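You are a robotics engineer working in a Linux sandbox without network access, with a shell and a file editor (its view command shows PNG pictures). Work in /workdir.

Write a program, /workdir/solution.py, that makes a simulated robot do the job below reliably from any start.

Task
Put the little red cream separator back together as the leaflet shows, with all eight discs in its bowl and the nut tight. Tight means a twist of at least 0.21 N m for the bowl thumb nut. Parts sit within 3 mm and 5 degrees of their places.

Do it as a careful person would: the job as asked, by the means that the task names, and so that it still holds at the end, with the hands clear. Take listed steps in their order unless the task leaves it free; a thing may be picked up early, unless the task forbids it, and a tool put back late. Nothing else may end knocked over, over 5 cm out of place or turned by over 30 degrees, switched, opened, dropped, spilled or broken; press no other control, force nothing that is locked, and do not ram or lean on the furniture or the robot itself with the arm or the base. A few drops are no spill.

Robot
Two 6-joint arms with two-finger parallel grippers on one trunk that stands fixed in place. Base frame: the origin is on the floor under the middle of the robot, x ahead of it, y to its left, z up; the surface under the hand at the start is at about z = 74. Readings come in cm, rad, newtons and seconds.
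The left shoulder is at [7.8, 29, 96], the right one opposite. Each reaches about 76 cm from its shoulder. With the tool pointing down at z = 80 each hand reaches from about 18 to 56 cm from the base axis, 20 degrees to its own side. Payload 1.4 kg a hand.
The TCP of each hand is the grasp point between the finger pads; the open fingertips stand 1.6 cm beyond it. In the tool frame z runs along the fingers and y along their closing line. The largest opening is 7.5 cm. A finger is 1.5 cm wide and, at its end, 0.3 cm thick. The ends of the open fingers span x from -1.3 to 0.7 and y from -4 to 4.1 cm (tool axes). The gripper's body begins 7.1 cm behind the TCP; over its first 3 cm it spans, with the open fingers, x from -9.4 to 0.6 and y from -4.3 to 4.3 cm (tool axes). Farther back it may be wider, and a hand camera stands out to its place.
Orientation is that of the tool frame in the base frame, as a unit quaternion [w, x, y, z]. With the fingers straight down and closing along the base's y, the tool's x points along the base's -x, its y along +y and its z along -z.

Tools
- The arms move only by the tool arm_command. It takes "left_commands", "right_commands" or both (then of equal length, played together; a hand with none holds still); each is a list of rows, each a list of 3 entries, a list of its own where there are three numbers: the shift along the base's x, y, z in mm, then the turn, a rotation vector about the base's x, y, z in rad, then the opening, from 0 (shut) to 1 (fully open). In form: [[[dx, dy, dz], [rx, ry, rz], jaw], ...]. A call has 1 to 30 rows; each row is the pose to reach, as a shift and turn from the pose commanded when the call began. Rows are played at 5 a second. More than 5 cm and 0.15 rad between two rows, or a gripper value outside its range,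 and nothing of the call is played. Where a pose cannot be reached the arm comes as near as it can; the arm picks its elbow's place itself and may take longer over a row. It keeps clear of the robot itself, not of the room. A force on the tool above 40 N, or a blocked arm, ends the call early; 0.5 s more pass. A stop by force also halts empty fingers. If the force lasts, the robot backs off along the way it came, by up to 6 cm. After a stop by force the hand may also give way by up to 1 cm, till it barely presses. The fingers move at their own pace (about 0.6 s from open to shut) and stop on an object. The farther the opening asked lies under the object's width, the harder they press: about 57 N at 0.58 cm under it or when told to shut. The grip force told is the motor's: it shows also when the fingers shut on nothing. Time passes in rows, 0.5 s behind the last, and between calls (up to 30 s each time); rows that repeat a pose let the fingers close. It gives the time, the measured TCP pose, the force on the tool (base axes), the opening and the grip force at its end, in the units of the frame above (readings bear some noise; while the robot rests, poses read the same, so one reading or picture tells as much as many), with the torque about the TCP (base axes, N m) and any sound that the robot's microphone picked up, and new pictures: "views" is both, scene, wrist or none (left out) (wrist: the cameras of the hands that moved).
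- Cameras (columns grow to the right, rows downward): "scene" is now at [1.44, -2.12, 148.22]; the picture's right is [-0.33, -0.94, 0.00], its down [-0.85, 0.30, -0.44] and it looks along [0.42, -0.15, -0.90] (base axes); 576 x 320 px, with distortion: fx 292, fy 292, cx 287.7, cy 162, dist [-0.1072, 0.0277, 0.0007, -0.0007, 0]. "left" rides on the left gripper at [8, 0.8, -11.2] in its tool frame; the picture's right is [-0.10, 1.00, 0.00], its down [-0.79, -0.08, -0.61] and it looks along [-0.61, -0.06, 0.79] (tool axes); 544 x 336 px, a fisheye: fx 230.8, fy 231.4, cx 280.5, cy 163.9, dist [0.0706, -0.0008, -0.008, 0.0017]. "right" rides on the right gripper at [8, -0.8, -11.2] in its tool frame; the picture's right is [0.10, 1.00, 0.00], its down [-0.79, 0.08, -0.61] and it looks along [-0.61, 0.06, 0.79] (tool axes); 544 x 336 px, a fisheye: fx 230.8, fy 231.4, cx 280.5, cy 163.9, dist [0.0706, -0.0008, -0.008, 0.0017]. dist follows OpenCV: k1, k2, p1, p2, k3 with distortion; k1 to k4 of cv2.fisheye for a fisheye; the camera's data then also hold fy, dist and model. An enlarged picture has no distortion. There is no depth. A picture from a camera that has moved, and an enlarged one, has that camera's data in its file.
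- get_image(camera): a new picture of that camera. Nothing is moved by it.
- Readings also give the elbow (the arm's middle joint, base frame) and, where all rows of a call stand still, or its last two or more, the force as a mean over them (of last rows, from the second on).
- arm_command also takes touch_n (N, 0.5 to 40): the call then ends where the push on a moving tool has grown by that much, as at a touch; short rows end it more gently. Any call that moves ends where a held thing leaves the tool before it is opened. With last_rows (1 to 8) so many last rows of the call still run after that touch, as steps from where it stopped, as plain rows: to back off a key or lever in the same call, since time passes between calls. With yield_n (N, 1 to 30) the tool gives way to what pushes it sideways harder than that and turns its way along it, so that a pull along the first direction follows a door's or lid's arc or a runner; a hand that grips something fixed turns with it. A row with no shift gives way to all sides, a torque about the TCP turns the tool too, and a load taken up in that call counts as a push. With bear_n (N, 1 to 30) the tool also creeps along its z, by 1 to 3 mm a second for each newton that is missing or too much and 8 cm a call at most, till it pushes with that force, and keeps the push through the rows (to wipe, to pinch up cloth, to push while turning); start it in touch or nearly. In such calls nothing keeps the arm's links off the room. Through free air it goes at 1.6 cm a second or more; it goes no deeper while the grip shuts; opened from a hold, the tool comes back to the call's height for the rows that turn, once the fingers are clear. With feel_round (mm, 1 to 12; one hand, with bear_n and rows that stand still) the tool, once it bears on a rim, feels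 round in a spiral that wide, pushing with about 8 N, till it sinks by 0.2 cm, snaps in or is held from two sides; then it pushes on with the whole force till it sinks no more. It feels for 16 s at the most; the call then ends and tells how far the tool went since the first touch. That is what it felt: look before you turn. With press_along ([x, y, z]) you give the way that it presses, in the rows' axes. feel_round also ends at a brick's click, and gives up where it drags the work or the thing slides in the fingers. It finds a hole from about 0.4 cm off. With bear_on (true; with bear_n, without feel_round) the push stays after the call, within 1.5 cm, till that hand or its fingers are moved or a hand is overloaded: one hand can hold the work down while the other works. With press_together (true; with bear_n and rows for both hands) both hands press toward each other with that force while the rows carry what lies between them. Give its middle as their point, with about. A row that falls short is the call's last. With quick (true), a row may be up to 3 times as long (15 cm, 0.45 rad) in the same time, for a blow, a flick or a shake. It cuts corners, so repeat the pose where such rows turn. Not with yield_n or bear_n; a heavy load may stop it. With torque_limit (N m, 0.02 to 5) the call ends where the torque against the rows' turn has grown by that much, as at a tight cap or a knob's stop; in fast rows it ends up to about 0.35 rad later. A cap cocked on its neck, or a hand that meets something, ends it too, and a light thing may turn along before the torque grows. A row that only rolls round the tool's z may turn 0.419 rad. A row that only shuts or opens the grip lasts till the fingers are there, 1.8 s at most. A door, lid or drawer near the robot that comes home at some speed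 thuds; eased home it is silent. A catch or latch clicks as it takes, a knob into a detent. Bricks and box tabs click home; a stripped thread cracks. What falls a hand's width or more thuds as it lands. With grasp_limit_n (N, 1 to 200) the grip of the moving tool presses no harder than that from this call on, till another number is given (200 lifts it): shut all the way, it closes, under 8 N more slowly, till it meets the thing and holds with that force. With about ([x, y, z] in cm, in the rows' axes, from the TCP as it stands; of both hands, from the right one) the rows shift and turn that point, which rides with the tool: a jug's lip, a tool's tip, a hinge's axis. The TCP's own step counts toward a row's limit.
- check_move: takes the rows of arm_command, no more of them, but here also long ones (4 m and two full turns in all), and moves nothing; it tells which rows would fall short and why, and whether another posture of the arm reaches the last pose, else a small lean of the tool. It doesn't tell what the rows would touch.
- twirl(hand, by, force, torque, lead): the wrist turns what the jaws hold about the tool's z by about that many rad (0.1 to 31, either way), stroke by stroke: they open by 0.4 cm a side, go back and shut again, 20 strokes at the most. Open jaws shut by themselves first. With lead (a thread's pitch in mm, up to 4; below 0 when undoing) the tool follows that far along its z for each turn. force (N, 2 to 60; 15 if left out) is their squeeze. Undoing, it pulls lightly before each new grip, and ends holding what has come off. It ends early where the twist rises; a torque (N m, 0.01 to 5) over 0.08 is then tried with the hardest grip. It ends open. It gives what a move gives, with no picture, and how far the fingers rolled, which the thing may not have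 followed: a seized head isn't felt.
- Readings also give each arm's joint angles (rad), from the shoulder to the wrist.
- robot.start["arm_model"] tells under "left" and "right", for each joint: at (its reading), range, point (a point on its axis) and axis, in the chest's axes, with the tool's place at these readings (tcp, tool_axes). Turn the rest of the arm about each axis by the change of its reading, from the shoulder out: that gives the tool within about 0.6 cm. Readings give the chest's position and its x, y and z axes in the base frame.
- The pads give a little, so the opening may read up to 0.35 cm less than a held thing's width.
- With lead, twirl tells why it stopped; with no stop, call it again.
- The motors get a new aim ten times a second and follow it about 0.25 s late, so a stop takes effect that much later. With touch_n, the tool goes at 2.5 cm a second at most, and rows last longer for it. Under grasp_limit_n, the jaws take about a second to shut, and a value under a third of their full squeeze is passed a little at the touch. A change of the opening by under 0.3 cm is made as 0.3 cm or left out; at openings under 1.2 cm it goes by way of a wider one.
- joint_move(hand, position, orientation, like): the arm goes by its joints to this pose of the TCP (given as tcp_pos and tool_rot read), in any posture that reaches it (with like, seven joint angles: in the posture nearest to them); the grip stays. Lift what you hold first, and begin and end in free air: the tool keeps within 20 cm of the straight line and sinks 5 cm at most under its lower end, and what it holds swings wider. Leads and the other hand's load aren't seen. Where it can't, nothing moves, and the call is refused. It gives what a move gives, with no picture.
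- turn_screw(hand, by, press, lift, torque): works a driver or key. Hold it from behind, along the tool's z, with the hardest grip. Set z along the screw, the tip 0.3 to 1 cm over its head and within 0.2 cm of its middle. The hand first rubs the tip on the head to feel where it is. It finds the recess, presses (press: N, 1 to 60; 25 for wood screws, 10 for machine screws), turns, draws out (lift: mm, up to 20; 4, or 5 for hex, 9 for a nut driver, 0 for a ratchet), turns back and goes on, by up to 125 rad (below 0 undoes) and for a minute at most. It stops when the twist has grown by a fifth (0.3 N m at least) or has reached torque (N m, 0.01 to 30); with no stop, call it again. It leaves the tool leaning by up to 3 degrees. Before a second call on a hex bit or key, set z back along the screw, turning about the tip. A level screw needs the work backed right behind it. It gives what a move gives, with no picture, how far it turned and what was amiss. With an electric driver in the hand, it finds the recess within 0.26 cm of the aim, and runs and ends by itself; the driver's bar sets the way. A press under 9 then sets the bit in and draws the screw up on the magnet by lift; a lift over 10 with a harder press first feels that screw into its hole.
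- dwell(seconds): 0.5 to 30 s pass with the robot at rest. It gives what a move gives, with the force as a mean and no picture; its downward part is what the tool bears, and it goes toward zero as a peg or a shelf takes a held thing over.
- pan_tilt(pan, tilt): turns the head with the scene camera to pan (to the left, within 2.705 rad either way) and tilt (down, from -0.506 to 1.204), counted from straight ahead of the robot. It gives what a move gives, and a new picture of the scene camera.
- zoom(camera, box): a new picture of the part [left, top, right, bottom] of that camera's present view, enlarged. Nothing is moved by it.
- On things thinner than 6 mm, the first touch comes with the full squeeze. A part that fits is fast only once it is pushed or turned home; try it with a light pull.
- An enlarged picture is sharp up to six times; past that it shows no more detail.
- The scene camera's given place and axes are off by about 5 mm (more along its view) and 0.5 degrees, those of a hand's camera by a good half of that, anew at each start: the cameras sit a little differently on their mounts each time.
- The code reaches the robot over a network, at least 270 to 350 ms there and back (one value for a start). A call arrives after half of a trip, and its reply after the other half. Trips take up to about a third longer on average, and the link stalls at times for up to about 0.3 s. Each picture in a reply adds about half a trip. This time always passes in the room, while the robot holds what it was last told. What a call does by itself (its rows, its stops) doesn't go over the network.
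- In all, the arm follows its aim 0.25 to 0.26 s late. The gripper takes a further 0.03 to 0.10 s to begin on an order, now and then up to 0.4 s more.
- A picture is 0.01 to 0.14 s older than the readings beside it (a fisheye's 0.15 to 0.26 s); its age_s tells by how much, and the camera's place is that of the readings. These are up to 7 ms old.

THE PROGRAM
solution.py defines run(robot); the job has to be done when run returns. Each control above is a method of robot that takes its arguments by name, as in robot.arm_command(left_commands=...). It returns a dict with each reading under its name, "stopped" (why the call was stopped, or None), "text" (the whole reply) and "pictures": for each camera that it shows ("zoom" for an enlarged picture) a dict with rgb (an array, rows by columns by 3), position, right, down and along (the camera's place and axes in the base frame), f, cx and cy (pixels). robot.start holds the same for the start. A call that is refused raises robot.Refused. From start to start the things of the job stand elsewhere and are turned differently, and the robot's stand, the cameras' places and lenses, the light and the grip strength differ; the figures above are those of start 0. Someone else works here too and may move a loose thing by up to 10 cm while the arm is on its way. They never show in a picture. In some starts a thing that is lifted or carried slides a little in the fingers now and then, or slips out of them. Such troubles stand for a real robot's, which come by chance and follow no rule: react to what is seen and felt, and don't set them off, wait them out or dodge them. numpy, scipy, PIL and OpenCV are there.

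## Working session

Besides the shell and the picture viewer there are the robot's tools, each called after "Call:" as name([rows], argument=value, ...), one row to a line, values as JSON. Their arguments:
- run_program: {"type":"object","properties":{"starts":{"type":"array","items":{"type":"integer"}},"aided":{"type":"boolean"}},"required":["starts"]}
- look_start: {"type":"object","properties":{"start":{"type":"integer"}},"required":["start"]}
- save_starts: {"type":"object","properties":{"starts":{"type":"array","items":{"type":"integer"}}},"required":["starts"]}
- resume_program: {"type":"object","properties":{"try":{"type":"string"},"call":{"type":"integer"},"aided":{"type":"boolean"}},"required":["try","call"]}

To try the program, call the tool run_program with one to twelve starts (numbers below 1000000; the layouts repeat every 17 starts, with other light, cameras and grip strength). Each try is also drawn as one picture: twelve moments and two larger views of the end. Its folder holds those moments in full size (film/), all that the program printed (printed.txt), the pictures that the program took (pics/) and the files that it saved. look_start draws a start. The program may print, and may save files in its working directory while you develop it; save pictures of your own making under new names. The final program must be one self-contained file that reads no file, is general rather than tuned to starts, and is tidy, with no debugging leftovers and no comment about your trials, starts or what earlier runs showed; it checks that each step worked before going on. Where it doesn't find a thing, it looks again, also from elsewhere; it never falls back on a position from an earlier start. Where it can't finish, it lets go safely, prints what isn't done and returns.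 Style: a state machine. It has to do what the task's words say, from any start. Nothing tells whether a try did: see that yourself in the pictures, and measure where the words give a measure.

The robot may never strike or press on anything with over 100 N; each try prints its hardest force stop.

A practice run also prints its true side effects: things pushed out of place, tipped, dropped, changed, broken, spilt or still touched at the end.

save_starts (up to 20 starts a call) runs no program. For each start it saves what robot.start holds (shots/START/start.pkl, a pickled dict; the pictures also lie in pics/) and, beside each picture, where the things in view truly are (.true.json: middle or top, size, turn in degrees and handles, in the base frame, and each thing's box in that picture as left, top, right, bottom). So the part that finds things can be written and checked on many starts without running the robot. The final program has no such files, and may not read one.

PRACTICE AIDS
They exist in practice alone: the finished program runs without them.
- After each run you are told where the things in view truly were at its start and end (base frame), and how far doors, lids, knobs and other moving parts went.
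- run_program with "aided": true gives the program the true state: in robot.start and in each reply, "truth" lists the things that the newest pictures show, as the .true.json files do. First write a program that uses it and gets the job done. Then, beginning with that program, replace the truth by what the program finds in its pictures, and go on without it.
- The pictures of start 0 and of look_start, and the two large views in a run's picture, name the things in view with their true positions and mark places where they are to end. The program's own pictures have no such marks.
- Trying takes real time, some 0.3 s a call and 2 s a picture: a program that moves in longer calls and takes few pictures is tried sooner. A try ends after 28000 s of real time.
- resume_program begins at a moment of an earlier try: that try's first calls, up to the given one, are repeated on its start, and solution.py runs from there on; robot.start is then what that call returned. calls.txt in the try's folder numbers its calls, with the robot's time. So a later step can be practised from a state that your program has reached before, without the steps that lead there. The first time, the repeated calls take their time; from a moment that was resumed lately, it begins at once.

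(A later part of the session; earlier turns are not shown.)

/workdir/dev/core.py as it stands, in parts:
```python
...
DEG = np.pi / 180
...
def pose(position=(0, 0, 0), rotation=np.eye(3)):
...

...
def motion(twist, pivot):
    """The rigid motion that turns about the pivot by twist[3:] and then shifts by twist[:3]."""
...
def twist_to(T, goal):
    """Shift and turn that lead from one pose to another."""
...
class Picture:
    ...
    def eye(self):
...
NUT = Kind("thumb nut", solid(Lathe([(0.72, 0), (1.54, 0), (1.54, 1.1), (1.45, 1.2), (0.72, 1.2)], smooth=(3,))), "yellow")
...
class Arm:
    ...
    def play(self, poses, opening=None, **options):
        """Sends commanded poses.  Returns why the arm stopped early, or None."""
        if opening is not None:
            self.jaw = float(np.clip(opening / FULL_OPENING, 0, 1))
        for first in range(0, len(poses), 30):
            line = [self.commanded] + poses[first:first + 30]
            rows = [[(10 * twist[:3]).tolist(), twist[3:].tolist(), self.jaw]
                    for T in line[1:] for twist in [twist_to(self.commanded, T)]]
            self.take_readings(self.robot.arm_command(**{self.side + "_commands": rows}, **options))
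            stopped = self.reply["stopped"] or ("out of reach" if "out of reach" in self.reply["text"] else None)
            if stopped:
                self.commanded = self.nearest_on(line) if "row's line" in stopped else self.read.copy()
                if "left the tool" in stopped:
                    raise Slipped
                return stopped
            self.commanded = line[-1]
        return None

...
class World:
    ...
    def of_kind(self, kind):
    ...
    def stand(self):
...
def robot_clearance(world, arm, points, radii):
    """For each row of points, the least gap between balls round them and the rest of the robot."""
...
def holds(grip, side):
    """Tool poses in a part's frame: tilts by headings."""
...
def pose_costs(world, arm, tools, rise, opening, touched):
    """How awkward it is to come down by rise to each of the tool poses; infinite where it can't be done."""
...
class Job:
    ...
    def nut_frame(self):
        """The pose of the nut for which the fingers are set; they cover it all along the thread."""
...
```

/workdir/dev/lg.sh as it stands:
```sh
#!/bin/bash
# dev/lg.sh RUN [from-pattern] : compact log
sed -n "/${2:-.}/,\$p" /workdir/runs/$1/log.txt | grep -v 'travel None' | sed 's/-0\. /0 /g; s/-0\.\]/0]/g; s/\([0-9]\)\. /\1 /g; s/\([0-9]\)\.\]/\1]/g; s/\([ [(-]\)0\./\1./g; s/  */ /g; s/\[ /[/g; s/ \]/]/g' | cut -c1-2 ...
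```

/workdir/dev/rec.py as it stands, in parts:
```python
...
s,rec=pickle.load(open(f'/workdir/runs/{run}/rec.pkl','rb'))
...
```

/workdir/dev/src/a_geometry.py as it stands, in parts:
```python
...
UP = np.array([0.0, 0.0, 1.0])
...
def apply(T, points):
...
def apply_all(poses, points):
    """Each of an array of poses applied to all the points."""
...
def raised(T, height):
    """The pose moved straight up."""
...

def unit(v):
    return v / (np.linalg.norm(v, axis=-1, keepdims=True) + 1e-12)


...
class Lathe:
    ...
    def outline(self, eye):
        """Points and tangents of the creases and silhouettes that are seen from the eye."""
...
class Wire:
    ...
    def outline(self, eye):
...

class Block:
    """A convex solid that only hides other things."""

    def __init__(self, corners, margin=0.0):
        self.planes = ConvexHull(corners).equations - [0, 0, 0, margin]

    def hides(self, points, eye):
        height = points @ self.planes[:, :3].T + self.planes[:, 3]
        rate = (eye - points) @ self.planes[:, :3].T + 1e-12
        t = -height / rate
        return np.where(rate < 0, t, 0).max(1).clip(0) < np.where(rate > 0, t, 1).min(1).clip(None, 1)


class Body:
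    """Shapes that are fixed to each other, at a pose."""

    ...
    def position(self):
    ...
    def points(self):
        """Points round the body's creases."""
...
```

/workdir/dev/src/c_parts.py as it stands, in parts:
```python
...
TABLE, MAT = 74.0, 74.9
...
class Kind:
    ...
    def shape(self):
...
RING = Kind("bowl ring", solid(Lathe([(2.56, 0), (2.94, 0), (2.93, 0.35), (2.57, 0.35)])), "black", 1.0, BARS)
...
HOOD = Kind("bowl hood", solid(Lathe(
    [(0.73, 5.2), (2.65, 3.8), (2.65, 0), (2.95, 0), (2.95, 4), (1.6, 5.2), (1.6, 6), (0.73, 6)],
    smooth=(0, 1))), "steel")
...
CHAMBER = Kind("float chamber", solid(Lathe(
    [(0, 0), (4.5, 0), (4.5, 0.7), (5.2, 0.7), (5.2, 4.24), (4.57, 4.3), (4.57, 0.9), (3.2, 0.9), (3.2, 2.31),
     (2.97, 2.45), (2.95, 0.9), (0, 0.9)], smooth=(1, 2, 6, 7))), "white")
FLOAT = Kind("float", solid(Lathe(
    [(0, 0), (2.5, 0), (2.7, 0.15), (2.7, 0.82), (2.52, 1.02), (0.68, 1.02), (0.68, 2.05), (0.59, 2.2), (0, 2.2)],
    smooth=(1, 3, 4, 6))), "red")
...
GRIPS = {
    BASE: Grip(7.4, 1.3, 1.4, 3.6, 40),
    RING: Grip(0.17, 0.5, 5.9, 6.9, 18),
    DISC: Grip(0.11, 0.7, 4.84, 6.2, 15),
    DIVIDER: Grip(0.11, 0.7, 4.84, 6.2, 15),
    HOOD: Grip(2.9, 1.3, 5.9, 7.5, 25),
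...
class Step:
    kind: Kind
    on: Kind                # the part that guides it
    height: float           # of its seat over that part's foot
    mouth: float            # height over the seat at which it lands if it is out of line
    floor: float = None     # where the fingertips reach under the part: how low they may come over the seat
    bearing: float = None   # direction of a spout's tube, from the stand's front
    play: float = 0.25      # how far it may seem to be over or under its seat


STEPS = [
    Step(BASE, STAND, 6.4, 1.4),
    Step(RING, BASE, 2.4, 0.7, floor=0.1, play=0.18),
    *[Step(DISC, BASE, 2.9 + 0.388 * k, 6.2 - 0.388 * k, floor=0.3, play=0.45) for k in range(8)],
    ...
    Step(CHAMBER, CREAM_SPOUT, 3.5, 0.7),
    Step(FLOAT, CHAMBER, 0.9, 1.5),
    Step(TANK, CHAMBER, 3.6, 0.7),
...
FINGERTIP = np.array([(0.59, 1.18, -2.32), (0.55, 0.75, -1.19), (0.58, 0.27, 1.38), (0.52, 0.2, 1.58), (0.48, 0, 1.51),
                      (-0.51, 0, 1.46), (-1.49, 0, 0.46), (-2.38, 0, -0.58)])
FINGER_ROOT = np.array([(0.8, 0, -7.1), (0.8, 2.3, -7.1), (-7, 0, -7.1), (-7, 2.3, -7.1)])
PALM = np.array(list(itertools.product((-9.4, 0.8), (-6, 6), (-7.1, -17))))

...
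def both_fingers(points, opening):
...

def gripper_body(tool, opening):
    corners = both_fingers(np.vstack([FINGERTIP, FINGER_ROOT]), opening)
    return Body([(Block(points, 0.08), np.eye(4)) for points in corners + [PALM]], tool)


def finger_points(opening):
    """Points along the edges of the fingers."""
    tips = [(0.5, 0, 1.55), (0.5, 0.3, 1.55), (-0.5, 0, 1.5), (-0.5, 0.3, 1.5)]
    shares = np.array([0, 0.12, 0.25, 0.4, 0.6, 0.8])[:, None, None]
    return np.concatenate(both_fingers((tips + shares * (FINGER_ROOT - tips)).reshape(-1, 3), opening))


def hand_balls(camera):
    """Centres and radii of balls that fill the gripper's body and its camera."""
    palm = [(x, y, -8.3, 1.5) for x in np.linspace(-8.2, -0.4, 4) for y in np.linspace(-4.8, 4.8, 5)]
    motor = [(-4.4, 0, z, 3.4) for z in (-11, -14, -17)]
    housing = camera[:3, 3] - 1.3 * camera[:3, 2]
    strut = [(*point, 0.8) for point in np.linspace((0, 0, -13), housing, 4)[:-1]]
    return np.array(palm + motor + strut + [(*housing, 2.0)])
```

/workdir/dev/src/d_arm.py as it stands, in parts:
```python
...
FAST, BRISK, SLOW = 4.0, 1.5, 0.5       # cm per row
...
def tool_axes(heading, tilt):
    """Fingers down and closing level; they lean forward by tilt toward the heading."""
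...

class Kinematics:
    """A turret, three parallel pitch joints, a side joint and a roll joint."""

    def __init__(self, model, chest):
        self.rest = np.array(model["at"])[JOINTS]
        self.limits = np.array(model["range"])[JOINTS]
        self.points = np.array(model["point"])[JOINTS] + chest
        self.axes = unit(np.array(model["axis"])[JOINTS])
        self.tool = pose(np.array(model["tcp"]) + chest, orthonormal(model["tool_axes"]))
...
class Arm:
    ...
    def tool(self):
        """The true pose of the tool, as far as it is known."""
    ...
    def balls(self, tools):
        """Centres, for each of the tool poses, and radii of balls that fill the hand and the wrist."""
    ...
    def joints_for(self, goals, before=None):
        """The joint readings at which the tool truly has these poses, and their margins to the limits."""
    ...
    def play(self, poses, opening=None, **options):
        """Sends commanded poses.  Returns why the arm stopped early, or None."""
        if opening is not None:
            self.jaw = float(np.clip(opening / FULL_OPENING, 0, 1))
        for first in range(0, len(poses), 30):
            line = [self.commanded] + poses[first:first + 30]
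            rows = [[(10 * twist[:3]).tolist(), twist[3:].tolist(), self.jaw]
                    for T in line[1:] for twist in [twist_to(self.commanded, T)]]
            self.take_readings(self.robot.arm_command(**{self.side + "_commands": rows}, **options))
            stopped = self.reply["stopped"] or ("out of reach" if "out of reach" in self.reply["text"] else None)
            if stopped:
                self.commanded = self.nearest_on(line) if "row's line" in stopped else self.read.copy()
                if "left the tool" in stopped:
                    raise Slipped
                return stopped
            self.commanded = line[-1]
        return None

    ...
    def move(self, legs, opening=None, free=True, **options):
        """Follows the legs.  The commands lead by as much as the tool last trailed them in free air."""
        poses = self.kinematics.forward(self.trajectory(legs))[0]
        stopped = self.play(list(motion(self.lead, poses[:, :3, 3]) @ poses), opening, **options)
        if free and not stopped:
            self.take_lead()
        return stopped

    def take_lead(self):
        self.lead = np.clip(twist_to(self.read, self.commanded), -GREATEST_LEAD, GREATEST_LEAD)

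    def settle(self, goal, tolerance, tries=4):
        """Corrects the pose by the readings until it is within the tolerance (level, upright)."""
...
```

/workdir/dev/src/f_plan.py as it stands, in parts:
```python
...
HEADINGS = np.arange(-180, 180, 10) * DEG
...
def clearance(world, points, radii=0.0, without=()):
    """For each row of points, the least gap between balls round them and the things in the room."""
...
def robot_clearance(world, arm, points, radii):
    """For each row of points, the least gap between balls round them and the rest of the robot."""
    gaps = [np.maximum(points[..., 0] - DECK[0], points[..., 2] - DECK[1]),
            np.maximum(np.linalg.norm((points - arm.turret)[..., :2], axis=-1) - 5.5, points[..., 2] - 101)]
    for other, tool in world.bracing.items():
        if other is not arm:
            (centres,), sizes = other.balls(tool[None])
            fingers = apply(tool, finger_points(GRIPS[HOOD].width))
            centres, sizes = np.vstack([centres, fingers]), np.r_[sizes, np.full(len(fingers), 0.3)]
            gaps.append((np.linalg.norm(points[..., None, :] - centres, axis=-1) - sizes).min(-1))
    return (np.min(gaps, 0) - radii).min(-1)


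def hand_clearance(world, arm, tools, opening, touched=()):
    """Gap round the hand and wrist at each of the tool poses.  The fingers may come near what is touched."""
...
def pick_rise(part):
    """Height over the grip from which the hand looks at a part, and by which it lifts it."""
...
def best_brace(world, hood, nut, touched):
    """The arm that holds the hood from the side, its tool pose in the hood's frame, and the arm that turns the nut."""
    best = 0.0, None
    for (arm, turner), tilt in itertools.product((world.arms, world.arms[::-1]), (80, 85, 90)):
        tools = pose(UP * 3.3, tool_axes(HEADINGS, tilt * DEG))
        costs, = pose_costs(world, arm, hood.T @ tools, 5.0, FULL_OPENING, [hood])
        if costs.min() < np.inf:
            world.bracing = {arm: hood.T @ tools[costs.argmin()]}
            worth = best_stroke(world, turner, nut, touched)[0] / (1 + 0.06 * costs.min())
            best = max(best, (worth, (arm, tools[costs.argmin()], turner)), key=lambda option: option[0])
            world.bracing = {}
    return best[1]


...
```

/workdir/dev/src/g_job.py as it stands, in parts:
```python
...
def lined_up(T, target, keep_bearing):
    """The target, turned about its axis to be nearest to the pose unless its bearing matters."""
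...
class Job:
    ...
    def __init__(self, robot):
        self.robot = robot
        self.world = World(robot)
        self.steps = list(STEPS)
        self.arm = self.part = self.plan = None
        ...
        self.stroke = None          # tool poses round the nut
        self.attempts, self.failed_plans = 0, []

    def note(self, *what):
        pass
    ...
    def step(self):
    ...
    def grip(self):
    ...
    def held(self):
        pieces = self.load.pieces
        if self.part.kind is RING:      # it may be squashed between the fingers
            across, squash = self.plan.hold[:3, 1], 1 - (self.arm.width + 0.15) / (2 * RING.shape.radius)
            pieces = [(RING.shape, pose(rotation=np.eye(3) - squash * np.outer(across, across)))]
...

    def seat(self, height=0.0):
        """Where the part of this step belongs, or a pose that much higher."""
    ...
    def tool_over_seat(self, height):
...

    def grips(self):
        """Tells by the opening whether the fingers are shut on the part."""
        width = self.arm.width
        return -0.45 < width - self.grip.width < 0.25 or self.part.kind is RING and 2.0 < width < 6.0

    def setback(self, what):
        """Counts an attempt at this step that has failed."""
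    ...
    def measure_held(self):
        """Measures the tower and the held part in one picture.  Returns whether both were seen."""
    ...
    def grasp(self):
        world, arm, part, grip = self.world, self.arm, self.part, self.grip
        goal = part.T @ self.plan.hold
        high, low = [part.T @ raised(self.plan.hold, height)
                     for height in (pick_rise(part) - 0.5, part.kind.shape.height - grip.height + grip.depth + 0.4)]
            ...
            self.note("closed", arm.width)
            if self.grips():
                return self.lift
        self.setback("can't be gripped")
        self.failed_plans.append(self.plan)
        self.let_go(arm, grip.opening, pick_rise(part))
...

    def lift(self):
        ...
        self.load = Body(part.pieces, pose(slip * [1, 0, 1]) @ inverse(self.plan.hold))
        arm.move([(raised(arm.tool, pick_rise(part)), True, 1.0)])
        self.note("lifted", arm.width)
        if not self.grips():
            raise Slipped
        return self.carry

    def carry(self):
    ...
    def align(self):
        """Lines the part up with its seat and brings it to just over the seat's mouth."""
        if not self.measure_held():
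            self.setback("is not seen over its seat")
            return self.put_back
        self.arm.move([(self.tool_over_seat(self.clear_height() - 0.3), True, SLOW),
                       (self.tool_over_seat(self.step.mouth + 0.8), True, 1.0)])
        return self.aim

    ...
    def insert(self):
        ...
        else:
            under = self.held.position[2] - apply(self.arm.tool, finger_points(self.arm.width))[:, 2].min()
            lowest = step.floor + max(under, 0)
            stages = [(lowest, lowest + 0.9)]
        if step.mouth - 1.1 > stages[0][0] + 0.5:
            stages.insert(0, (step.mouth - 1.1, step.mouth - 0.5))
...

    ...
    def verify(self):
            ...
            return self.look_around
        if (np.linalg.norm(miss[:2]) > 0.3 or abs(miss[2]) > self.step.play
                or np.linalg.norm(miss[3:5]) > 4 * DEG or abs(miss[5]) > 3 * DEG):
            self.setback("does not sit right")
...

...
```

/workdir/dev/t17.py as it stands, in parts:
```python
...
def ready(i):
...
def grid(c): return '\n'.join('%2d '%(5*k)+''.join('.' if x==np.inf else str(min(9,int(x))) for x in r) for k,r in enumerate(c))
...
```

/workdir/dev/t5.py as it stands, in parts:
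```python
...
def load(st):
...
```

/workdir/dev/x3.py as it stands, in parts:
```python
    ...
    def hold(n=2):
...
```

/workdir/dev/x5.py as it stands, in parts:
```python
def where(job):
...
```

```bash
cd /workdir; dev/lg.sh 022_start0 "step 18" | tail -n +8 | cut -c1-210 | head -50; cat dev/mock.py; cat dev/t18.py
```

```text
 [85 210s] measure fit(.72/238 [0 .01 .01] [0 .1 0]) fit(.78/108 [-.01 .03 .01] [0 0 0]) fit(.81/194 [0 .01 0] [0 0 0]) fit(.65/53 [.01 -.01 0] [-.1 0 0])
 [87 213s] aim [-.12 .04 .06] [-.1 .3 0] [.01 .07 -.04] [.2 0 0]
 [88 216s] descend -.50 [-.1 .13 -.01] [-.2 0 0] F[4 -6 4] g21
 [91 220s] verify fit(.64/86 [-.06 0 .01] [-.5 -.3 0]) [-.05 -.01 0] [-.5 -.3 0]
-> brace
 [91 220s] brace left 85.00
 [109 264s] hover fit(.00/0 [0 0 0] [0 0 0]) fit(.79/128 [.01 .13 .03] [.3 -.4 0])
 [115 270s] hover fit(.75/53 [-.04 -.04 -.05] [-.1 .4 0]) fit(.73/117 [.07 .04 -.02] [.1 -.2 0])
 [120 277s] at grip [-.11 -.19 .06] [-.4 0 -.5]
 [121 279s] closed 5.74 [-.08 -.16 .07] [-.5 .1 -.5] F[0 -1 0] g28
 [122 281s] descend [-.06 -.14 .03] [-.7 -.2 -.5] F[0 0 3] g28
-> reach_nut
 [122 281s] stroke right 14 10.00
 [125 289s] verify fit(.53/95 [.07 .02 0] [1.3 1.7 0]) [0 .03 0] [.8 1.3 0]
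-> screw
 [129 299s] closed 2.83 .14 .38 .11 F[3 -2 9] g16
 [130] STOP stopped in row 6 (right hand): the torque grew by the amount asked; the commanded pose is now the measured one
 [130 301s] twist 1 -.03 .03 -.03 [.21 -.32 .52] [-.8 -1.4 -3.5] .01 .00 -.02 F[0 0 1] g16
 [135 307s] verify fit(.48/80 [.03 .01 -.09] [.3 -.1 0]) [.04 .02 -.07] [1.3 1.3 0]
-> tighten
 [135 307s] try .30
 [139 316s] closed 2.83 .36 .58 -.60 F[3 0 12] g33
 [141 330s] twist 7 .08 .17 .06 [.03 -.23 -.05] [.3 -2.4 4] -.12 -.04 -.08 F[-1 0 15] g32
 [143 335s] try .30
CRASH 3]) @ poses), opening, **options)
 File "solution.py", line 1034, in play
 self.take_readings(self.robot.arm_command(**{self.side + "_commands": rows}, **options))
 ~~~~~~~~~~~~~~~~~~~~~~^^^^^^^^^^^^^^^^^^^^^^^^^^^^^^^^^^^^^^^^^^^^^^
 File "solution.py", line 1949, in g
 r=f(**k); REC.append((s.n+1,name,k,{a:b for a,b in r.items() if a!='pictures'})); s.n+=1; s.clock=r.get('clock',s.clock); s.truth=r.get('truth')
 ~~~~~~~~~~~~^^
Refused: row 1 steps farther than a row can; nothing moved

# offline dry run: ideal arms, vision stubbed; catches crashes, row limits and tells the robot time
import os,sys
exec(open('/workdir/dev/lay.py').read())
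class Refused(Exception): pass
class Mock:
    Refused=Refused
    def __init__(s,job):
        s.job=job; s.start=job.robot.start; s.clock=0; s.cmd={a.side:a.read.copy() for a in job.world.arms}; s.w={'left':7.5,'right':7.5}; s.pics=0; s.turn=0
    def reply(s,stopped=None):
        r=dict(clock=s.clock,stopped=stopped,text='',pictures={})
        for k,T in s.cmd.items():
            x,y,z,w=Rotation.from_matrix(T[:3,:3]).as_quat(); r.update({k+'_tcp_pos':T[:3,3].tolist(),k+'_tool_rot':[w,x,y,z],k+'_width':s.w[k],k+'_force':[0,0,0],k+'_wrist_torque':[0,0,0]})
        return r
    def arm_command(s,left_commands=None,right_commands=None,**o):
        stopped=None
        for k,rows in(('left',left_commands),('right',right_commands)):
            if not rows: continue
            assert len(rows)<=30
            P=[s.cmd[k]]+[motion(np.r_[np.array(a)/10,b],s.cmd[k][:3,3])@s.cmd[k] for a,b,_ in rows]
            for a,b in zip(P,P[1:]):
                t=twist_to(a,b); assert np.linalg.norm(t[:3])<5 and np.linalg.norm(t[3:])<.15,t
            arm=[a for a in s.job.world.arms if a.side==k][0]; m=arm.kinematics.solve(np.array(P))[1].min()
            if m<-.01: LOG.append('   MARGIN %.2f'%m)
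            if 'torque_limit' in o:
                s.turn+=sum(np.linalg.norm(twist_to(a,b)[3:]) for a,b in zip(P,P[1:]))
                if s.turn>37: stopped='torque'; P=P[:2]
            s.cmd[k]=P[-1]; j=rows[-1][2]*7.5; s.w[k]=j if j>0 else 5.7 if s.job.step.kind is NUT and abs(P[-1][2,2])<.3 else s.job.grip.width-.1; s.clock+=.2*len(rows)+.9
        return s.reply(stopped)
    def pic(s,camera):
        s.pics+=1; s.clock+=.5; a=[a for a in s.job.world.arms if a.side==camera][0]; T=s.cmd[camera]@a.told_mount
        return dict(rgb=np.zeros((544,544,3),np.uint8),position=T[:3,3],right=T[:3,0],down=T[:3,1],along=T[:3,2],f=400,cx=272,cy=272)
    def zoom(s,camera,box): return {**s.reply(),'pictures':{'zoom':s.pic(camera)}}
    def get_image(s,camera): return {**s.reply(),'pictures':{camera:s.pic(camera)}}
    def dwell(s,seconds): s.clock+=seconds; return s.reply()
def match(picture,bodies,screens,pivot,covariance,tries=3): return Fit(np.zeros(6),np.eye(6)*100,.7,300)
def dry(i):
    LOG.clear(); job=layout(i); del job.take_over; w=job.world
    for a in w.arms: a.commanded=a.read.copy()
    for p in w.parts: w.belief.renew(p,spread(.1,.01))
    r=Counter(Mock(job)); job.robot=r
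    for a in w.arms: a.robot=r
    state=job.choose; t=time.process_time(); end='ok'
    try:
        while state:
            if state.__name__=='approach': LOG.append(f"== {job.step.kind.name} {job.arm.side} cost {job.plan.cost:.1f} tilt {angle_between(job.plan.hold[:3,2],-UP)/DEG:.0f}")
            state=state()
    except Exception: end=traceback.format_exc()[-900:]
    open(f'log{i}.txt','w').write('\n'.join(LOG))
    return f'{i} {end} clock {r.clock:.0f} calls {r.n} pics {r._r.pics} cpu {time.process_time()-t:.0f} '+' '.join(l.strip() for l in LOG if 'MARGIN' in l or 'stroke' in l or 'brace ' in l or 'setback' in l)
if __name__=='__main__':
    os.makedirs('/tmp/mock',exist_ok=True); os.chdir('/tmp/mock')
    import multiprocessing as mp
    for r in mp.Pool(2).map(dry,[int(a) for a in sys.argv[1:]] or range(17)): print(r)
exec(open('/workdir/dev/t17.py').read().split("if __name__")[0])
for i in range(17):
    job=ready(i); w=job.world; hood=w.of_kind(HOOD)[0]; t=time.time(); T=job.tower+[job.part]
    a,h,b=best_brace(w,hood,job.nut_frame(),T); t=time.time()-t; w.bracing={a:hood.T@h}; worth,S=best_stroke(w,b,job.nut_frame(),T)
    print(i,w.stand.position[:2],a.side,round(angle_between(h[:3,2],-UP)/DEG),'stroke',len(S),round(angle_between(S[0][:3,2],-UP)/DEG),'%.1f %.1fs'%(worth,t))
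```

```bash
cd /workdir; grep -l "left the tool" runs/*/log.txt runs/*/printed.txt 2>/dev/null; grep -H -E "left the tool|SOUND|recover" runs/0{18,19,20,22}*/log.txt | cut -c1-200 | head -30; python3 - <<'E'
import re,glob
for f in sorted(glob.glob('/workdir/runs/0[12][0-9]_*/log.txt')):
    if int(f.split('/')[-2][:3])<18: continue
    kind=None;first=False;n=0;out=[]
    for l in open(f):
        if l.startswith('== step'): kind=l.split()[3:5];first=True;n+=1
        if ' measure ' in l:
            m=re.findall(r'fit\(([\d.]+)/\d+ \[([^\]]*)\] \[([^\]]*)\]\)',l)[-1]
            t=[float(x) for x in m[1].split()]; r=[float(x) for x in m[2].split()]
            if max(map(abs,t))>.45 or max(map(abs,r))>4: out.append((l.split()[0],kind[1],m[0],t,r))
    print(f.split('/')[-2],n,out[:4])
E
```

```text
runs/018_start4/log.txt
runs/018_start4/log.txt:   [54] SOUND heard: thud
runs/018_start4/log.txt:   [54] STOP stopped in row 9 (left hand): the held thing left the tool; the commanded pose is now the measured one
runs/018_start4/log.txt:  [54 114s] travel stopped in row 9 (left hand): the held thing left the tool; the commanded pose is now the measured one
018_start0 2 [('[44', 'ring', '0.21', [-0.48, 0.53, -0.49], [15.3, 12.1, 0.5])]
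018_start13 2 [('[62', 'ring', '0.12', [-0.37, 0.32, -0.87], [11.0, 11.7, -0.1])]
018_start4 2 [('[57', 'ring', '0.17', [0.16, -0.24, -0.49], [14.8, 2.1, -0.4])]
018_start9 2 [('[38', 'ring', '0.10', [0.86, -0.08, 0.17], [0.1, -3.1, -0.2])]
019_start13 0 []
020_start0 15 [('[110', 'disc', '0.67', [0.02, -0.03, 0.0], [4.3, 2.7, -0.1])]
020_start13 16 [('[69', 'disc', '0.62', [0.03, -0.03, -0.17], [5.4, 5.3, -0.0]), ('[147', 'disc', '0.63', [0.0, 0.01, -0.15], [3.6, 5.4, 0.1]), ('[182', 'disc', '0.64', [0.0, -0.0, -0.13], [4.1, 3.3, -0.1]), ('[201', 'disc', '0.43', [-0.04, 0.04, -0.12], [3.1, 4.9, 0.1])]
020_start4 16 [('[77', 'disc', '0.59', [0.02, 0.02, 0.09], [-2.6, 14.9, -1.0]), ('[99', 'disc', '0.58', [0.02, -0.02, 0.01], [-5.8, 11.0, -0.0]), ('[118', 'disc', '0.59', [0.13, 0.06, -0.09], [-3.0, 5.7, 0.0]), ('[153', 'disc', '0.58', [0.07, 0.04, 0.04], [-3.3, 8.5, -0.1])]
020_start9 6 [('[63', 'disc', '0.64', [-0.0, -0.0, 0.09], [-1.7, 5.3, 0.1]), ('[85', 'disc', '0.61', [0.01, -0.01, 0.02], [-0.6, 4.9, 0.0]), ('[124', 'disc', '0.61', [-0.01, -0.01, 0.07], [-0.2, 5.4, -0.0])]
022_start0 4 [('[22', 'base', '0.63', [0.07, -0.07, -1.79], [-1.3, -1.3, -0.0])]
022_start11 3 [('[63', 'ring', '0.56', [0.64, -0.52, -0.27], [-2.1, -2.5, -0.0])]
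022_start14 15 []
022_start3 7 []
022_start4 8 [('[149', 'right', '0.63', [0.01, 0.0, 0.04], [6.9, -11.3, 0.0])]
023_start0 0 []
```

```bash
cd /workdir/dev; cat rec.py; cat > t23.py <<'E'
import pickle,glob,re
from core import *
np.set_printoptions(precision=2,suppress=True,linewidth=200)
def rd(r,s):
    w,x,y,z=r[s+'_tool_rot']; return pose(r[s+'_tcp_pos'],Rotation.from_quat([x,y,z,w]).as_matrix())
L=[];D=[]
for f in sorted(glob.glob('../runs/022_*/rec.pkl')):
    st,R=pickle.load(open(f,'rb')); cmd={s:rd(st,s) for s in('left','right')}; lead={s:np.zeros(6) for s in cmd}
    log=open(f.replace('rec.pkl','log.txt')).read(); contact={int(n) for n in re.findall(r'\[(\d+) \d+s\] (?:descend -?\d|twist|settled)',log)}
    for n,name,a,r in R:
        if name!='arm_command': continue
        for s in cmd:
            rows=a.get(s+'_commands')
            if not rows: continue
            cmd[s]=motion(np.r_[np.array(rows[-1][0])/10,rows[-1][1]],cmd[s][:3,3])@cmd[s]
            if r['stopped'] or 'out of reach' in r['text']: cmd[s]=rd(r,s)
            l=twist_to(rd(r,s),cmd[s])
            if n not in contact:
                d=l-lead[s]; v=[np.linalg.norm(d[:2]),d[2],np.linalg.norm(d[3:])/DEG]
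                L.append([np.linalg.norm(l[:2]),l[2],np.linalg.norm(l[3:])/DEG]); D.append(v+[len(rows)])
                if len(rows)<8 and(v[0]>.45 or abs(v[1])>.8 or v[2]>1.8): print(f[8:19],n,len(rows),np.array(v),np.array(L[-1]))
                lead[s]=l
L=np.array(L);D=np.array(D); P=[1,10,50,90,99]
print(np.percentile(L,P,axis=0).T); print(np.percentile(D[D[:,3]<8],P,axis=0).T[:3]); print(np.percentile(D[D[:,3]>=8],P,axis=0).T[:3])
E
python3 t23.py
```

```text
import pickle,sys,numpy as np
run,side,a,b=sys.argv[1],sys.argv[2],int(sys.argv[3]),int(sys.argv[4])
s,rec=pickle.load(open(f'/workdir/runs/{run}/rec.pkl','rb'))
f=lambda x,n=2:' '.join('%g'%round(v,n) for v in x) if x is not None else '-'
for n,name,k,r in rec:
    if a<=n<=b:
        rows=k.get(side+'_commands')
        if name=='arm_command' and not rows: print(n,'other'); continue
        if name!='arm_command': print(n,name); continue
        print(n,'%.0fs'%r['clock'],len(rows),'d[%s|%s] j%.2f'%(f(rows[-1][0],0),f(np.degrees(rows[-1][1]),0),rows[-1][2]),'p[%s]'%f(r[side+'_tcp_pos']),'F[%s]'%f(r[side+'_force'],0),'M[%s]'%f(r[side+'_wrist_torque']),'w%.2f'%r[side+'_width'],'q[%s]'%f(np.array(r[side+'_joint angles'])[[0,1,3,4,5,6]]),(r['stopped'] or '')[:50],'REACH' if 'out of reach' in r['text'] else '')
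022_start0/ 20 7 [0.68 1.69 2.32] [0.63 1.41 2.15]
022_start0/ 131 2 [0.74 1.84 1.81] [ 0.41 -0.13  1.24]
022_start0/ 132 7 [ 1.31 -2.27  6.32] [ 1.72 -2.4   7.29]
022_start0/ 136 4 [ 0.89 -0.28  2.78] [ 2.56 -2.68  9.91]
022_start0/ 137 5 [ 0.45 -0.21  1.12] [ 2.77 -2.89 10.65]
022_start0/ 139 2 [0.78 0.18 2.78] [ 2.24 -2.91  8.63]
022_start0/ 142 2 [0.31 0.86 1.06] [ 1.76 -2.59  6.21]
022_start11 55 7 [ 0.28 -1.03  1.19] [ 0.19 -0.99  1.67]
022_start11 61 6 [0.51 1.43 1.78] [0.75 0.78 1.29]
022_start11 114 4 [ 0.12 -0.8   1.21] [0.81 0.01 0.61]
022_start14 33 6 [0.35 0.92 1.13] [0.23 0.7  0.85]
022_start14 50 6 [0.52 0.75 1.35] [0.36 0.58 1.1 ]
022_start14 66 5 [0.29 0.93 1.12] [0.22 0.78 1.07]
022_start14 74 2 [ 0.07 -0.83  0.65] [ 0.16 -0.7   0.45]
022_start14 91 2 [ 0.11 -0.89  0.26] [ 0.11 -1.11  0.49]
022_start14 108 2 [ 0.03 -0.88  0.24] [ 0.12 -1.12  0.29]
022_start14 124 2 [ 0.06 -0.88  0.34] [ 0.16 -0.96  0.27]
022_start14 143 2 [ 0.08 -0.88  0.51] [ 0.11 -0.89  0.52]
022_start14 159 2 [ 0.06 -0.89  0.13] [ 0.12 -0.8   0.37]
022_start14 175 2 [ 0.07 -0.88  0.69] [ 0.33 -0.71  0.26]
022_start14 191 2 [ 0.01 -0.86  0.34] [ 0.21 -0.64  0.48]
022_start14 210 2 [ 0.02 -0.87  0.28] [ 0.13 -1.    0.13]
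022_start14 228 2 [ 0.05 -0.9   0.3 ] [ 0.11 -0.98  0.49]
022_start14 261 2 [ 0.09 -0.87  0.32] [ 0.19 -0.93  0.68]
022_start3/ 74 2 [ 0.33 -0.97  1.16] [ 0.21 -0.09  0.51]
022_start3/ 109 2 [ 0.1  -0.88  0.22] [ 0.13 -1.02  0.41]
022_start3/ 137 5 [0.34 1.   1.35] [0.35 0.84 1.39]
022_start3/ 182 7 [ 0.17 -0.89  0.39] [ 0.31 -0.91  0.67]
022_start3/ 183 3 [ 0.29 -0.91  1.61] [ 0.54 -1.82  2.14]
022_start3/ 184 2 [ 0.26 -0.86  1.46] [ 0.78 -2.69  3.57]
022_start3/ 187 2 [0.32 2.05 1.29] [ 0.49 -0.1   1.32]
022_start3/ 190 7 [0.46 0.64 3.29] [ 1.41 -1.28 11.6 ]
022_start3/ 193 2 [0.7  0.   2.89] [ 1.4  -0.18  8.34]
022_start3/ 195 2 [ 1.39 -0.05  8.17] [ 0.57 -0.23  1.4 ]
022_start3/ 196 7 [1.26 0.21 8.24] [ 1.62 -0.02  8.87]
022_start3/ 200 2 [0.67 0.   2.37] [0.96 0.51 4.97]
022_start3/ 202 2 [ 0.74 -0.5   4.72] [0.22 0.01 0.42]
022_start3/ 214 6 [1.15 0.45 2.93] [0.3  0.29 1.02]
022_start4/ 68 5 [0.39 0.91 0.87] [0.25 0.54 0.47]
022_start4/ 77 2 [ 0.19 -0.89  1.  ] [ 0.24 -1.    1.11]
[[ 0.02  0.05  0.14  0.71  2.4 ]
 [-2.9  -0.51 -0.03  0.46  1.01]
 [ 0.08  0.2   0.48  1.34 11.15]]
[[ 0.01  0.03  0.1   0.28  0.97]
 [-0.9  -0.51  0.01  0.35  1.13]
 [ 0.06  0.15  0.34  0.93  3.72]]
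[[ 0.02  0.05  0.13  0.36  1.87]
 [-2.   -0.53 -0.03  0.67  1.39]
 [ 0.08  0.26  0.56  1.09  9.13]]
```

```bash
cd /workdir/dev; python3 - <<'E'
import re
def sub(f,a,b,n=1):
    s=open('src/'+f).read(); assert s.count(a)>=1,(f,a); open('src/'+f,'w').write(s.replace(a,b) if n==0 else s.replace(a,b,n))
# gripper model
sub('c_parts.py','''FINGER_ROOT = np.array([(0.8, 0, -7.1), (0.8, 2.3, -7.1), (-7, 0, -7.1), (-7, 2.3, -7.1)])
PALM = np.array(list(itertools.product((-9.4, 0.8), (-6, 6), (-7.1, -17))))''','''FINGER_ROOT = np.array([(0.8, 0, -5.7), (0.8, 2.6, -5.7), (-9.3, 0, -5.7), (-9.3, 2.0, -5.7)])
PALM = np.array(list(itertools.product((-9.4, 0.8), (-6, 6), (-5.7, -17))))''')
sub('c_parts.py','''def gripper_body(tool, opening):
    corners = both_fingers(np.vstack([FINGERTIP, FINGER_ROOT]), opening)
    return Body([(Block(points, 0.08), np.eye(4)) for points in corners + [PALM]], tool)
''','''def gripper_body(tool, opening, palm=True):
    corners = both_fingers(np.vstack([FINGERTIP, FINGER_ROOT]), opening) + [PALM] * palm
    return Body([(Block(points, 0.08), np.eye(4)) for points in corners], tool)
''')
sub('c_parts.py','shares = np.array([0, 0.12, 0.25, 0.4, 0.6, 0.8])','shares = np.array([0, 0.12, 0.25, 0.4, 0.55, 0.7, 0.85, 1])')
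sub('c_parts.py','palm = [(x, y, -8.3, 1.5) for x in','palm = [(x, y, -7.8, 1.5) for x in')
sub('c_parts.py','Step(FLOAT, CHAMBER, 0.9, 1.5),','Step(FLOAT, CHAMBER, 1.3, 1.1),')
sub('c_parts.py','''    play: float = 0.25      # how far it may seem to be over or under its seat
''','''    play: float = 0.25      # how far it may seem to be over or under its seat
    lean: float = 4.0       # and how many degrees it may seem to lean there
''')
sub('c_parts.py','floor=0.1, play=0.18)','floor=0.1, play=0.14, lean=2.0)')
sub('a_geometry.py','''class Block:
    """A convex solid that only hides other things."""''','''class Block:
    """A convex solid without an outline."""''')
sub('a_geometry.py','''        return np.where(rate < 0, t, 0).max(1).clip(0) < np.where(rate > 0, t, 1).min(1).clip(None, 1)
''','''        return np.where(rate < 0, t, 0).max(1).clip(0) < np.where(rate > 0, t, 1).min(1).clip(None, 1)

    def distance(self, points):
        return (points @ self.planes[:, :3].T + self.planes[:, 3]).max(-1)
''')
sub('f_plan.py','''            fingers = apply(tool, finger_points(GRIPS[HOOD].width))
            centres, sizes = np.vstack([centres, fingers]), np.r_[sizes, np.full(len(fingers), 0.3)]
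            gaps.append((np.linalg.norm(points[..., None, :] - centres, axis=-1) - sizes).min(-1))
''','''            gaps.append((np.linalg.norm(points[..., None, :] - centres, axis=-1) - sizes).min(-1) - 0.4)
            gaps.append(gripper_body(tool, GRIPS[HOOD].width, palm=False).distance(points) - 0.4)
''')
sub('f_plan.py','''    for (arm, turner), tilt in itertools.product((world.arms, world.arms[::-1]), (80, 85, 90)):
        tools = pose(UP * 3.3, tool_axes(HEADINGS, tilt * DEG))
''','''    for (arm, turner), (height, tilt) in itertools.product((world.arms, world.arms[::-1]),
                                                           ((2.0, 80), (2.5, 85), (3.3, 90))):
        tools = pose(UP * height, tool_axes(HEADINGS, tilt * DEG))
''')
# arm
sub('d_arm.py','''        for first in range(0, len(poses), 30):
            line = [self.commanded] + poses[first:first + 30]
''','''        poses = in_short_steps([self.commanded] + poses)
        for first in range(0, len(poses), 30):
            line = [self.commanded] + poses[first:first + 30]
''')
sub('d_arm.py','''class Kinematics:''','''def in_short_steps(poses):
    """All but the first of the poses, with more between those that are too far apart for one row."""
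    steps = []
    for a, b in zip(poses, poses[1:]):
        twist = twist_to(a, b)
        count = 1 + int(max(np.linalg.norm(twist[:3]) / 4.8, np.linalg.norm(twist[3:]) / 0.145))
        steps += [motion(twist * (k + 1) / count, a[:3, 3]) @ a for k in range(count)]
    return steps


class Kinematics:''')
sub('d_arm.py','''        self.take_lead()
        for _ in range(tries):
            miss = twist_to(self.tool, goal)
            if np.all(np.abs([np.linalg.norm(miss[:2]), miss[2]]) < tolerance) and np.linalg.norm(miss[3:]) < 1 * DEG:
                break
            self.move([(pose(0.03 * unit(miss[:3])) @ goal, True, SLOW)])
''','''        free_lead = self.lead
        for remaining in range(tries, -1, -1):
            self.take_lead()
            if np.any(sizes(self.lead - free_lead) > (0.7, 1.3, 2.5 * DEG)):
                self.lead = free_lead
                raise Blocked
            miss = twist_to(self.tool, goal)
            if not remaining or np.all(sizes(miss) < (*tolerance, 1 * DEG)):
                return
            self.move([(pose(0.03 * unit(miss[:3])) @ goal, True, SLOW)], free=False)
''')
sub('a_geometry.py','''def unit(v):''','''def sizes(twist):
    """The level shift, the upright shift and the turn of a twist."""
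    return np.array([np.linalg.norm(twist[:2]), abs(twist[2]), np.linalg.norm(twist[3:])])


def unit(v):''')
sub('f_plan.py','''            (centres,), sizes = other.balls(tool[None])
            gaps.append((np.linalg.norm(points[..., None, :] - centres, axis=-1) - sizes).min(-1) - 0.4)''','''            (centres,), other_radii = other.balls(tool[None])
            gaps.append((np.linalg.norm(points[..., None, :] - centres, axis=-1) - other_radii).min(-1) - 0.4)''')
# job
sub('g_job.py','''        if self.part.kind is RING:      # it may be squashed between the fingers
            across, squash = self.plan.hold[:3, 1], 1 - (self.arm.width + 0.15) / (2 * RING.shape.radius)''','''        if self.part.kind is RING and self.arm.width < 5.4:     # it is squashed between the fingers
            across, squash = self.plan.hold[:3, 1], 1 - (self.arm.width + 0.15) / (2 * RING.shape.radius)''')
sub('g_job.py','''        return -0.45 < width - self.grip.width < 0.25 or self.part.kind is RING and 2.0 < width < 6.0
''','''        return 2.35 < width < 5.95 if self.part.kind is RING else -0.45 < width - self.grip.width < 0.25

    def on_tower(self):
        return np.linalg.norm((self.part.position - self.world.stand.position)[:2]) < 3

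    def grip_pose(self):
        """The tool's pose at the part, with the fingertips clear of what lies under the part."""
        goal = self.part.T @ self.plan.hold
        tips = apply(goal, finger_points(self.grip.width))[:, 2].min()
        floor = self.seat(0.12)[2, 3] if self.on_tower() else MAT - 0.1
        return raised(goal, max(floor - tips, 0) + self.grip_higher)
''')
sub('g_job.py','''        self.attempts, self.failed_plans = 0, []

    def note''','''        self.attempts, self.failed_plans, self.grip_higher = 0, [], 0.0

    def note''')
sub('g_job.py','''        goal = part.T @ self.plan.hold
        high, low''','''        goal = self.grip_pose()
        high, low''')
sub('g_job.py','''            if self.grips():
                return self.lift
        self.setback("can't be gripped")''','''            if self.grips():
                return self.lift
            self.grip_higher += 0.15 if arm.width > grip.width else -0.1
        self.setback("can't be gripped")''')
sub('g_job.py','''        arm.move([(raised(arm.tool, pick_rise(part)), True, 1.0)])
        self.note("lifted", arm.width)
        if not self.grips():
            raise Slipped
        return self.carry
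''','''        askew = sizes(twist_to(part.T, lined_up(part.T, self.seat(), self.step.bearing is not None)))
        nearly_seated = np.all(askew < (0.7, self.step.mouth + 0.3, 10 * DEG))
        arm.move([(raised(arm.tool, 0.8 if nearly_seated else pick_rise(part)), True, 1.0)])
        self.note("lifted", arm.width)
        if not self.grips():
            raise Slipped
        return self.aim if nearly_seated else self.carry
''')
sub('g_job.py','''            self.measure_held()
            miss = twist_to(self.held.T, self.tool_over_seat(height) @ self.load.T)
''','''            self.measure_held()
            if not self.can_insert():
                self.setback("sits badly in the fingers")
                return self.put_back
            miss = twist_to(self.held.T, self.tool_over_seat(height) @ self.load.T)
''')
sub('g_job.py','''        if not self.measure_held():
            self.setback("is not seen over its seat")
''','''        if not (self.measure_held() and self.can_insert()):
            self.setback("is not held fit for its seat")
''')
sub('g_job.py','''    def grips(self):''','''    def lowest(self):
        """How near over its seat the fingertips let the held part come."""
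        if self.step.floor is None:
            return 0.0
        under = self.held.position[2] - apply(self.arm.tool, finger_points(self.arm.width))[:, 2].min()
        return self.step.floor + max(under, 0)

    def can_insert(self):
        """Tells whether the hand, as it now holds the part, has reach and room at the seat."""
        tools = np.array([self.tool_over_seat(height) for height in (self.lowest(), self.step.mouth + 0.8)])
        fingers = apply_all(tools, finger_points(self.arm.width))
        gaps = np.minimum(hand_clearance(self.world, self.arm, tools, self.arm.width, self.tower),
                          clearance(self.world, fingers) + 0.3)
        self.note("room", gaps.round(2), self.arm.joints_for(tools)[1].round(2))
        return gaps.min() > -0.2 and self.arm.joints_for(tools)[1].min() > -0.03

    def grips(self):''')
sub('g_job.py','''            under = self.held.position[2] - apply(self.arm.tool, finger_points(self.arm.width))[:, 2].min()
            lowest = step.floor + max(under, 0)
            stages = [(lowest, lowest + 0.9)]
''','''            stages = [(self.lowest(), self.lowest() + 0.9)]
''')
sub('g_job.py','''        if (np.linalg.norm(miss[:2]) > 0.3 or abs(miss[2]) > self.step.play
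                or np.linalg.norm(miss[3:5]) > 4 * DEG or abs(miss[5]) > 3 * DEG):''','''        if np.any(sizes(miss) > (0.3, self.step.play, self.step.lean * DEG)):''')
sub('g_job.py','''        self.attempts, self.failed_plans = 0, []
        self.steps.pop(0)''','''        self.attempts, self.failed_plans, self.grip_higher = 0, [], 0.0
        self.steps.pop(0)''')
E
./build.sh; sed -n 1,30p t17.py; OMP_NUM_THREADS=1 python3 t18.py
```

```text
exec(open('/workdir/dev/lay.py').read())
def ready(i):
    job=layout(i); w=job.world
    while job.step.kind is not NUT:
        p=[p for p in w.of_kind(job.step.kind) if not p.seated][0]; T=job.seat(); w.take_out(p); p.T=T; w.parts.append(p); p.seated=True; job.steps.pop(0)
    p=job.part=w.of_kind(NUT)[0]; p.T=job.seat(); return job
def grid(c): return '\n'.join('%2d '%(5*k)+''.join('.' if x==np.inf else str(min(9,int(x))) for x in r) for k,r in enumerate(c))
if __name__=='__main__':
  for i in map(int,sys.argv[1:]):
    job=ready(i); w=job.world; L,R=w.arms; hood=w.of_kind(HOOD)[0]; print(i,w.stand.position)
    nut=pose(job.nut_frame()[:3,3]); tools=holds(GRIPS[NUT],1)[:36*9]
    a=grid(pose_costs(w,R,nut@tools,2.5,5,job.tower+[job.part]))
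    h,t=np.meshgrid(HEADINGS,np.array([80,85,90])*DEG); B=pose(hood.position+UP*3,tool_axes(h.ravel(),t.ravel())); c=pose_costs(w,L,B,5,7.5,[hood]); print(grid(c))
    cols=[a]
    for k in (c.argmin(),c.argmin()-3,c.argmin()+72):
        L.take_pose(B[k]); L.width=5.7; w.bracing=L
        cols.append(grid(pose_costs(w,R,nut@tools,2.5,5,job.tower+[job.part])))
    for r in zip(*[c.split('\n') for c in cols]): print(' '.join(x[:3]+x[9:-3] for x in r))Traceback (most recent call last):
  File "/workdir/dev/t18.py", line 4, in <module>
    a,h,b=best_brace(w,hood,job.nut_frame(),T); t=time.time()-t; w.bracing={a:hood.T@h}; worth,S=best_stroke(w,b,job.nut_frame(),T)
    ^^^^^
TypeError: cannot unpack non-iterable NoneType object
```

```bash
cd /workdir/dev; cat > t24.py <<'E'
exec(open('/workdir/dev/t17.py').read().split("if __name__")[0])
for i in map(int,sys.argv[1:]):
    job=ready(i); w=job.world; L,R=w.arms; hood=w.of_kind(HOOD)[0]; print(i,w.stand.position)
    nut=pose(job.nut_frame()[:3,3]); tools=holds(GRIPS[NUT],1)[:36*8]
    cols=[grid(pose_costs(w,R,nut@tools,2.5,5,job.tower+[job.part]))]
    for h,t in((2,80),(2.5,85),(3.3,90)):
        B=pose(hood.position+UP*h,tool_axes(HEADINGS,t*DEG)); c=pose_costs(w,L,B,5,7.5,[hood]); print(h,t,grid(c)[3:])
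        if c.min()==np.inf: continue
        w.bracing={L:B[c.argmin()]}; cols.append(grid(pose_costs(w,R,nut@tools,2.5,5,job.tower+[job.part])))
        T=nut@tools[:36]; print('  gap',robot_clearance(w,R,apply_all(T,finger_points(5)),0)[6:32].round(1))
        w.bracing={}
    for r in zip(*[c.split('\n') for c in cols]): print(' '.join(x[:3]+x[9:-3] for x in r))
E
OMP_NUM_THREADS=1 python3 t24.py 0 1
```

```text
0 [ 41.  -10.   74.9]
2 80 ......643212.10011246...............
  gap [-0.7 -0.8 -0.2 -0.5 -0.3 -0.3 -0.4 -0.4 -0.3 -0.4 -0.4 -0.3 -0.3 -0.5 -0.2 -0.8 -0.7 -1.3 -0.8 -1.8 -1.2 -1.3 -1.9 -1.  -1.5 -1.5]
2.5 85 ......953213.20012348...............
  gap [-0.5 -0.5 -0.2 -0.4 -0.1 -0.2 -0.3 -0.3 -0.3 -0.3 -0.3 -0.2 -0.1 -0.4 -0.2 -0.5 -0.5 -0.9 -0.9 -1.1 -1.  -2.  -1.6 -1.6 -1.9 -1.7]
3.3 90 .......53212.3115678................
  gap [-0.5 -0.5 -0.2 -0.5 -0.1 -0.1 -0.3 -0.4 -0.3 -0.4 -0.3 -0.1 -0.1 -0.5 -0.2 -0.5 -0.5 -0.8 -0.8 -0.9 -1.  -1.6 -1.1 -1.9 -1.3 -1.3]
 0 ...421111111111111111111112  0 ...........................  0 ...........................  0 ...........................
 5 ....22111000000000000011122  5 ...........................  5 ...........................  5 ...........................
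10 ....32110000000000000001123 10 ........................... 10 ........................... 10 ...........................
15 ....43211000000000000011234 15 ........................... 15 ........................... 15 ...........................
20 .....421100000000000001124. 20 ........................... 20 ........................... 20 ...........................
25 .....531110000000000011135. 25 ........................... 25 ........................... 25 ...........................
30 ......3211000000000001123.. 30 ........................... 30 ........................... 30 ...........................
35 ......4211100000000011124.. 35 ........................... 35 ........................... 35 ...........................
1 [49.7 -0.8 74.9]
2 80 ........5323.200001235..............
  gap [-0.7 -0.8 -0.2 -0.5 -0.3 -0.3 -0.4 -0.4 -0.3 -0.4 -0.4 -0.3 -0.3 -0.5 -0.2 -0.8 -0.7 -1.3 -0.8 -1.8 -1.2 -1.3 -1.9 -1.  -1.5 -1.5]
2.5 85 ........6323.300001236..............
  gap [-0.5 -0.5 -0.2 -0.4 -0.1 -0.2 -0.3 -0.3 -0.3 -0.3 -0.3 -0.2 -0.1 -0.4 -0.2 -0.5 -0.5 -0.9 -0.9 -1.1 -1.  -2.  -1.6 -1.6 -1.9 -1.7]
3.3 90 ........6322.211111237..............
  gap [-0.8 -0.8 -0.5 -0.5 -0.2 -0.5 -0.1 -0.1 -0.3 -0.4 -0.3 -0.4 -0.3 -0.1 -0.1 -0.5 -0.2 -0.5 -0.5 -0.8 -0.8 -0.9 -1.  -1.6 -1.1 -1.9]
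 0 ...........................  0 ...........................  0 ...........................  0 ...........................
 5 ...........................  5 ...........................  5 ...........................  5 ...........................
10 ........................... 10 ........................... 10 ........................... 10 ...........................
15 ........................... 15 ........................... 15 ........................... 15 ...........................
20 ........................... 20 ........................... 20 ........................... 20 ...........................
25 ...........310000001....... 25 ........................... 25 ........................... 25 ...........................
30 ..........200000000004..... 30 ........................... 30 ........................... 30 ...........................
35 ..........100000000001..... 35 ........................... 35 ........................... 35 ...........................
```

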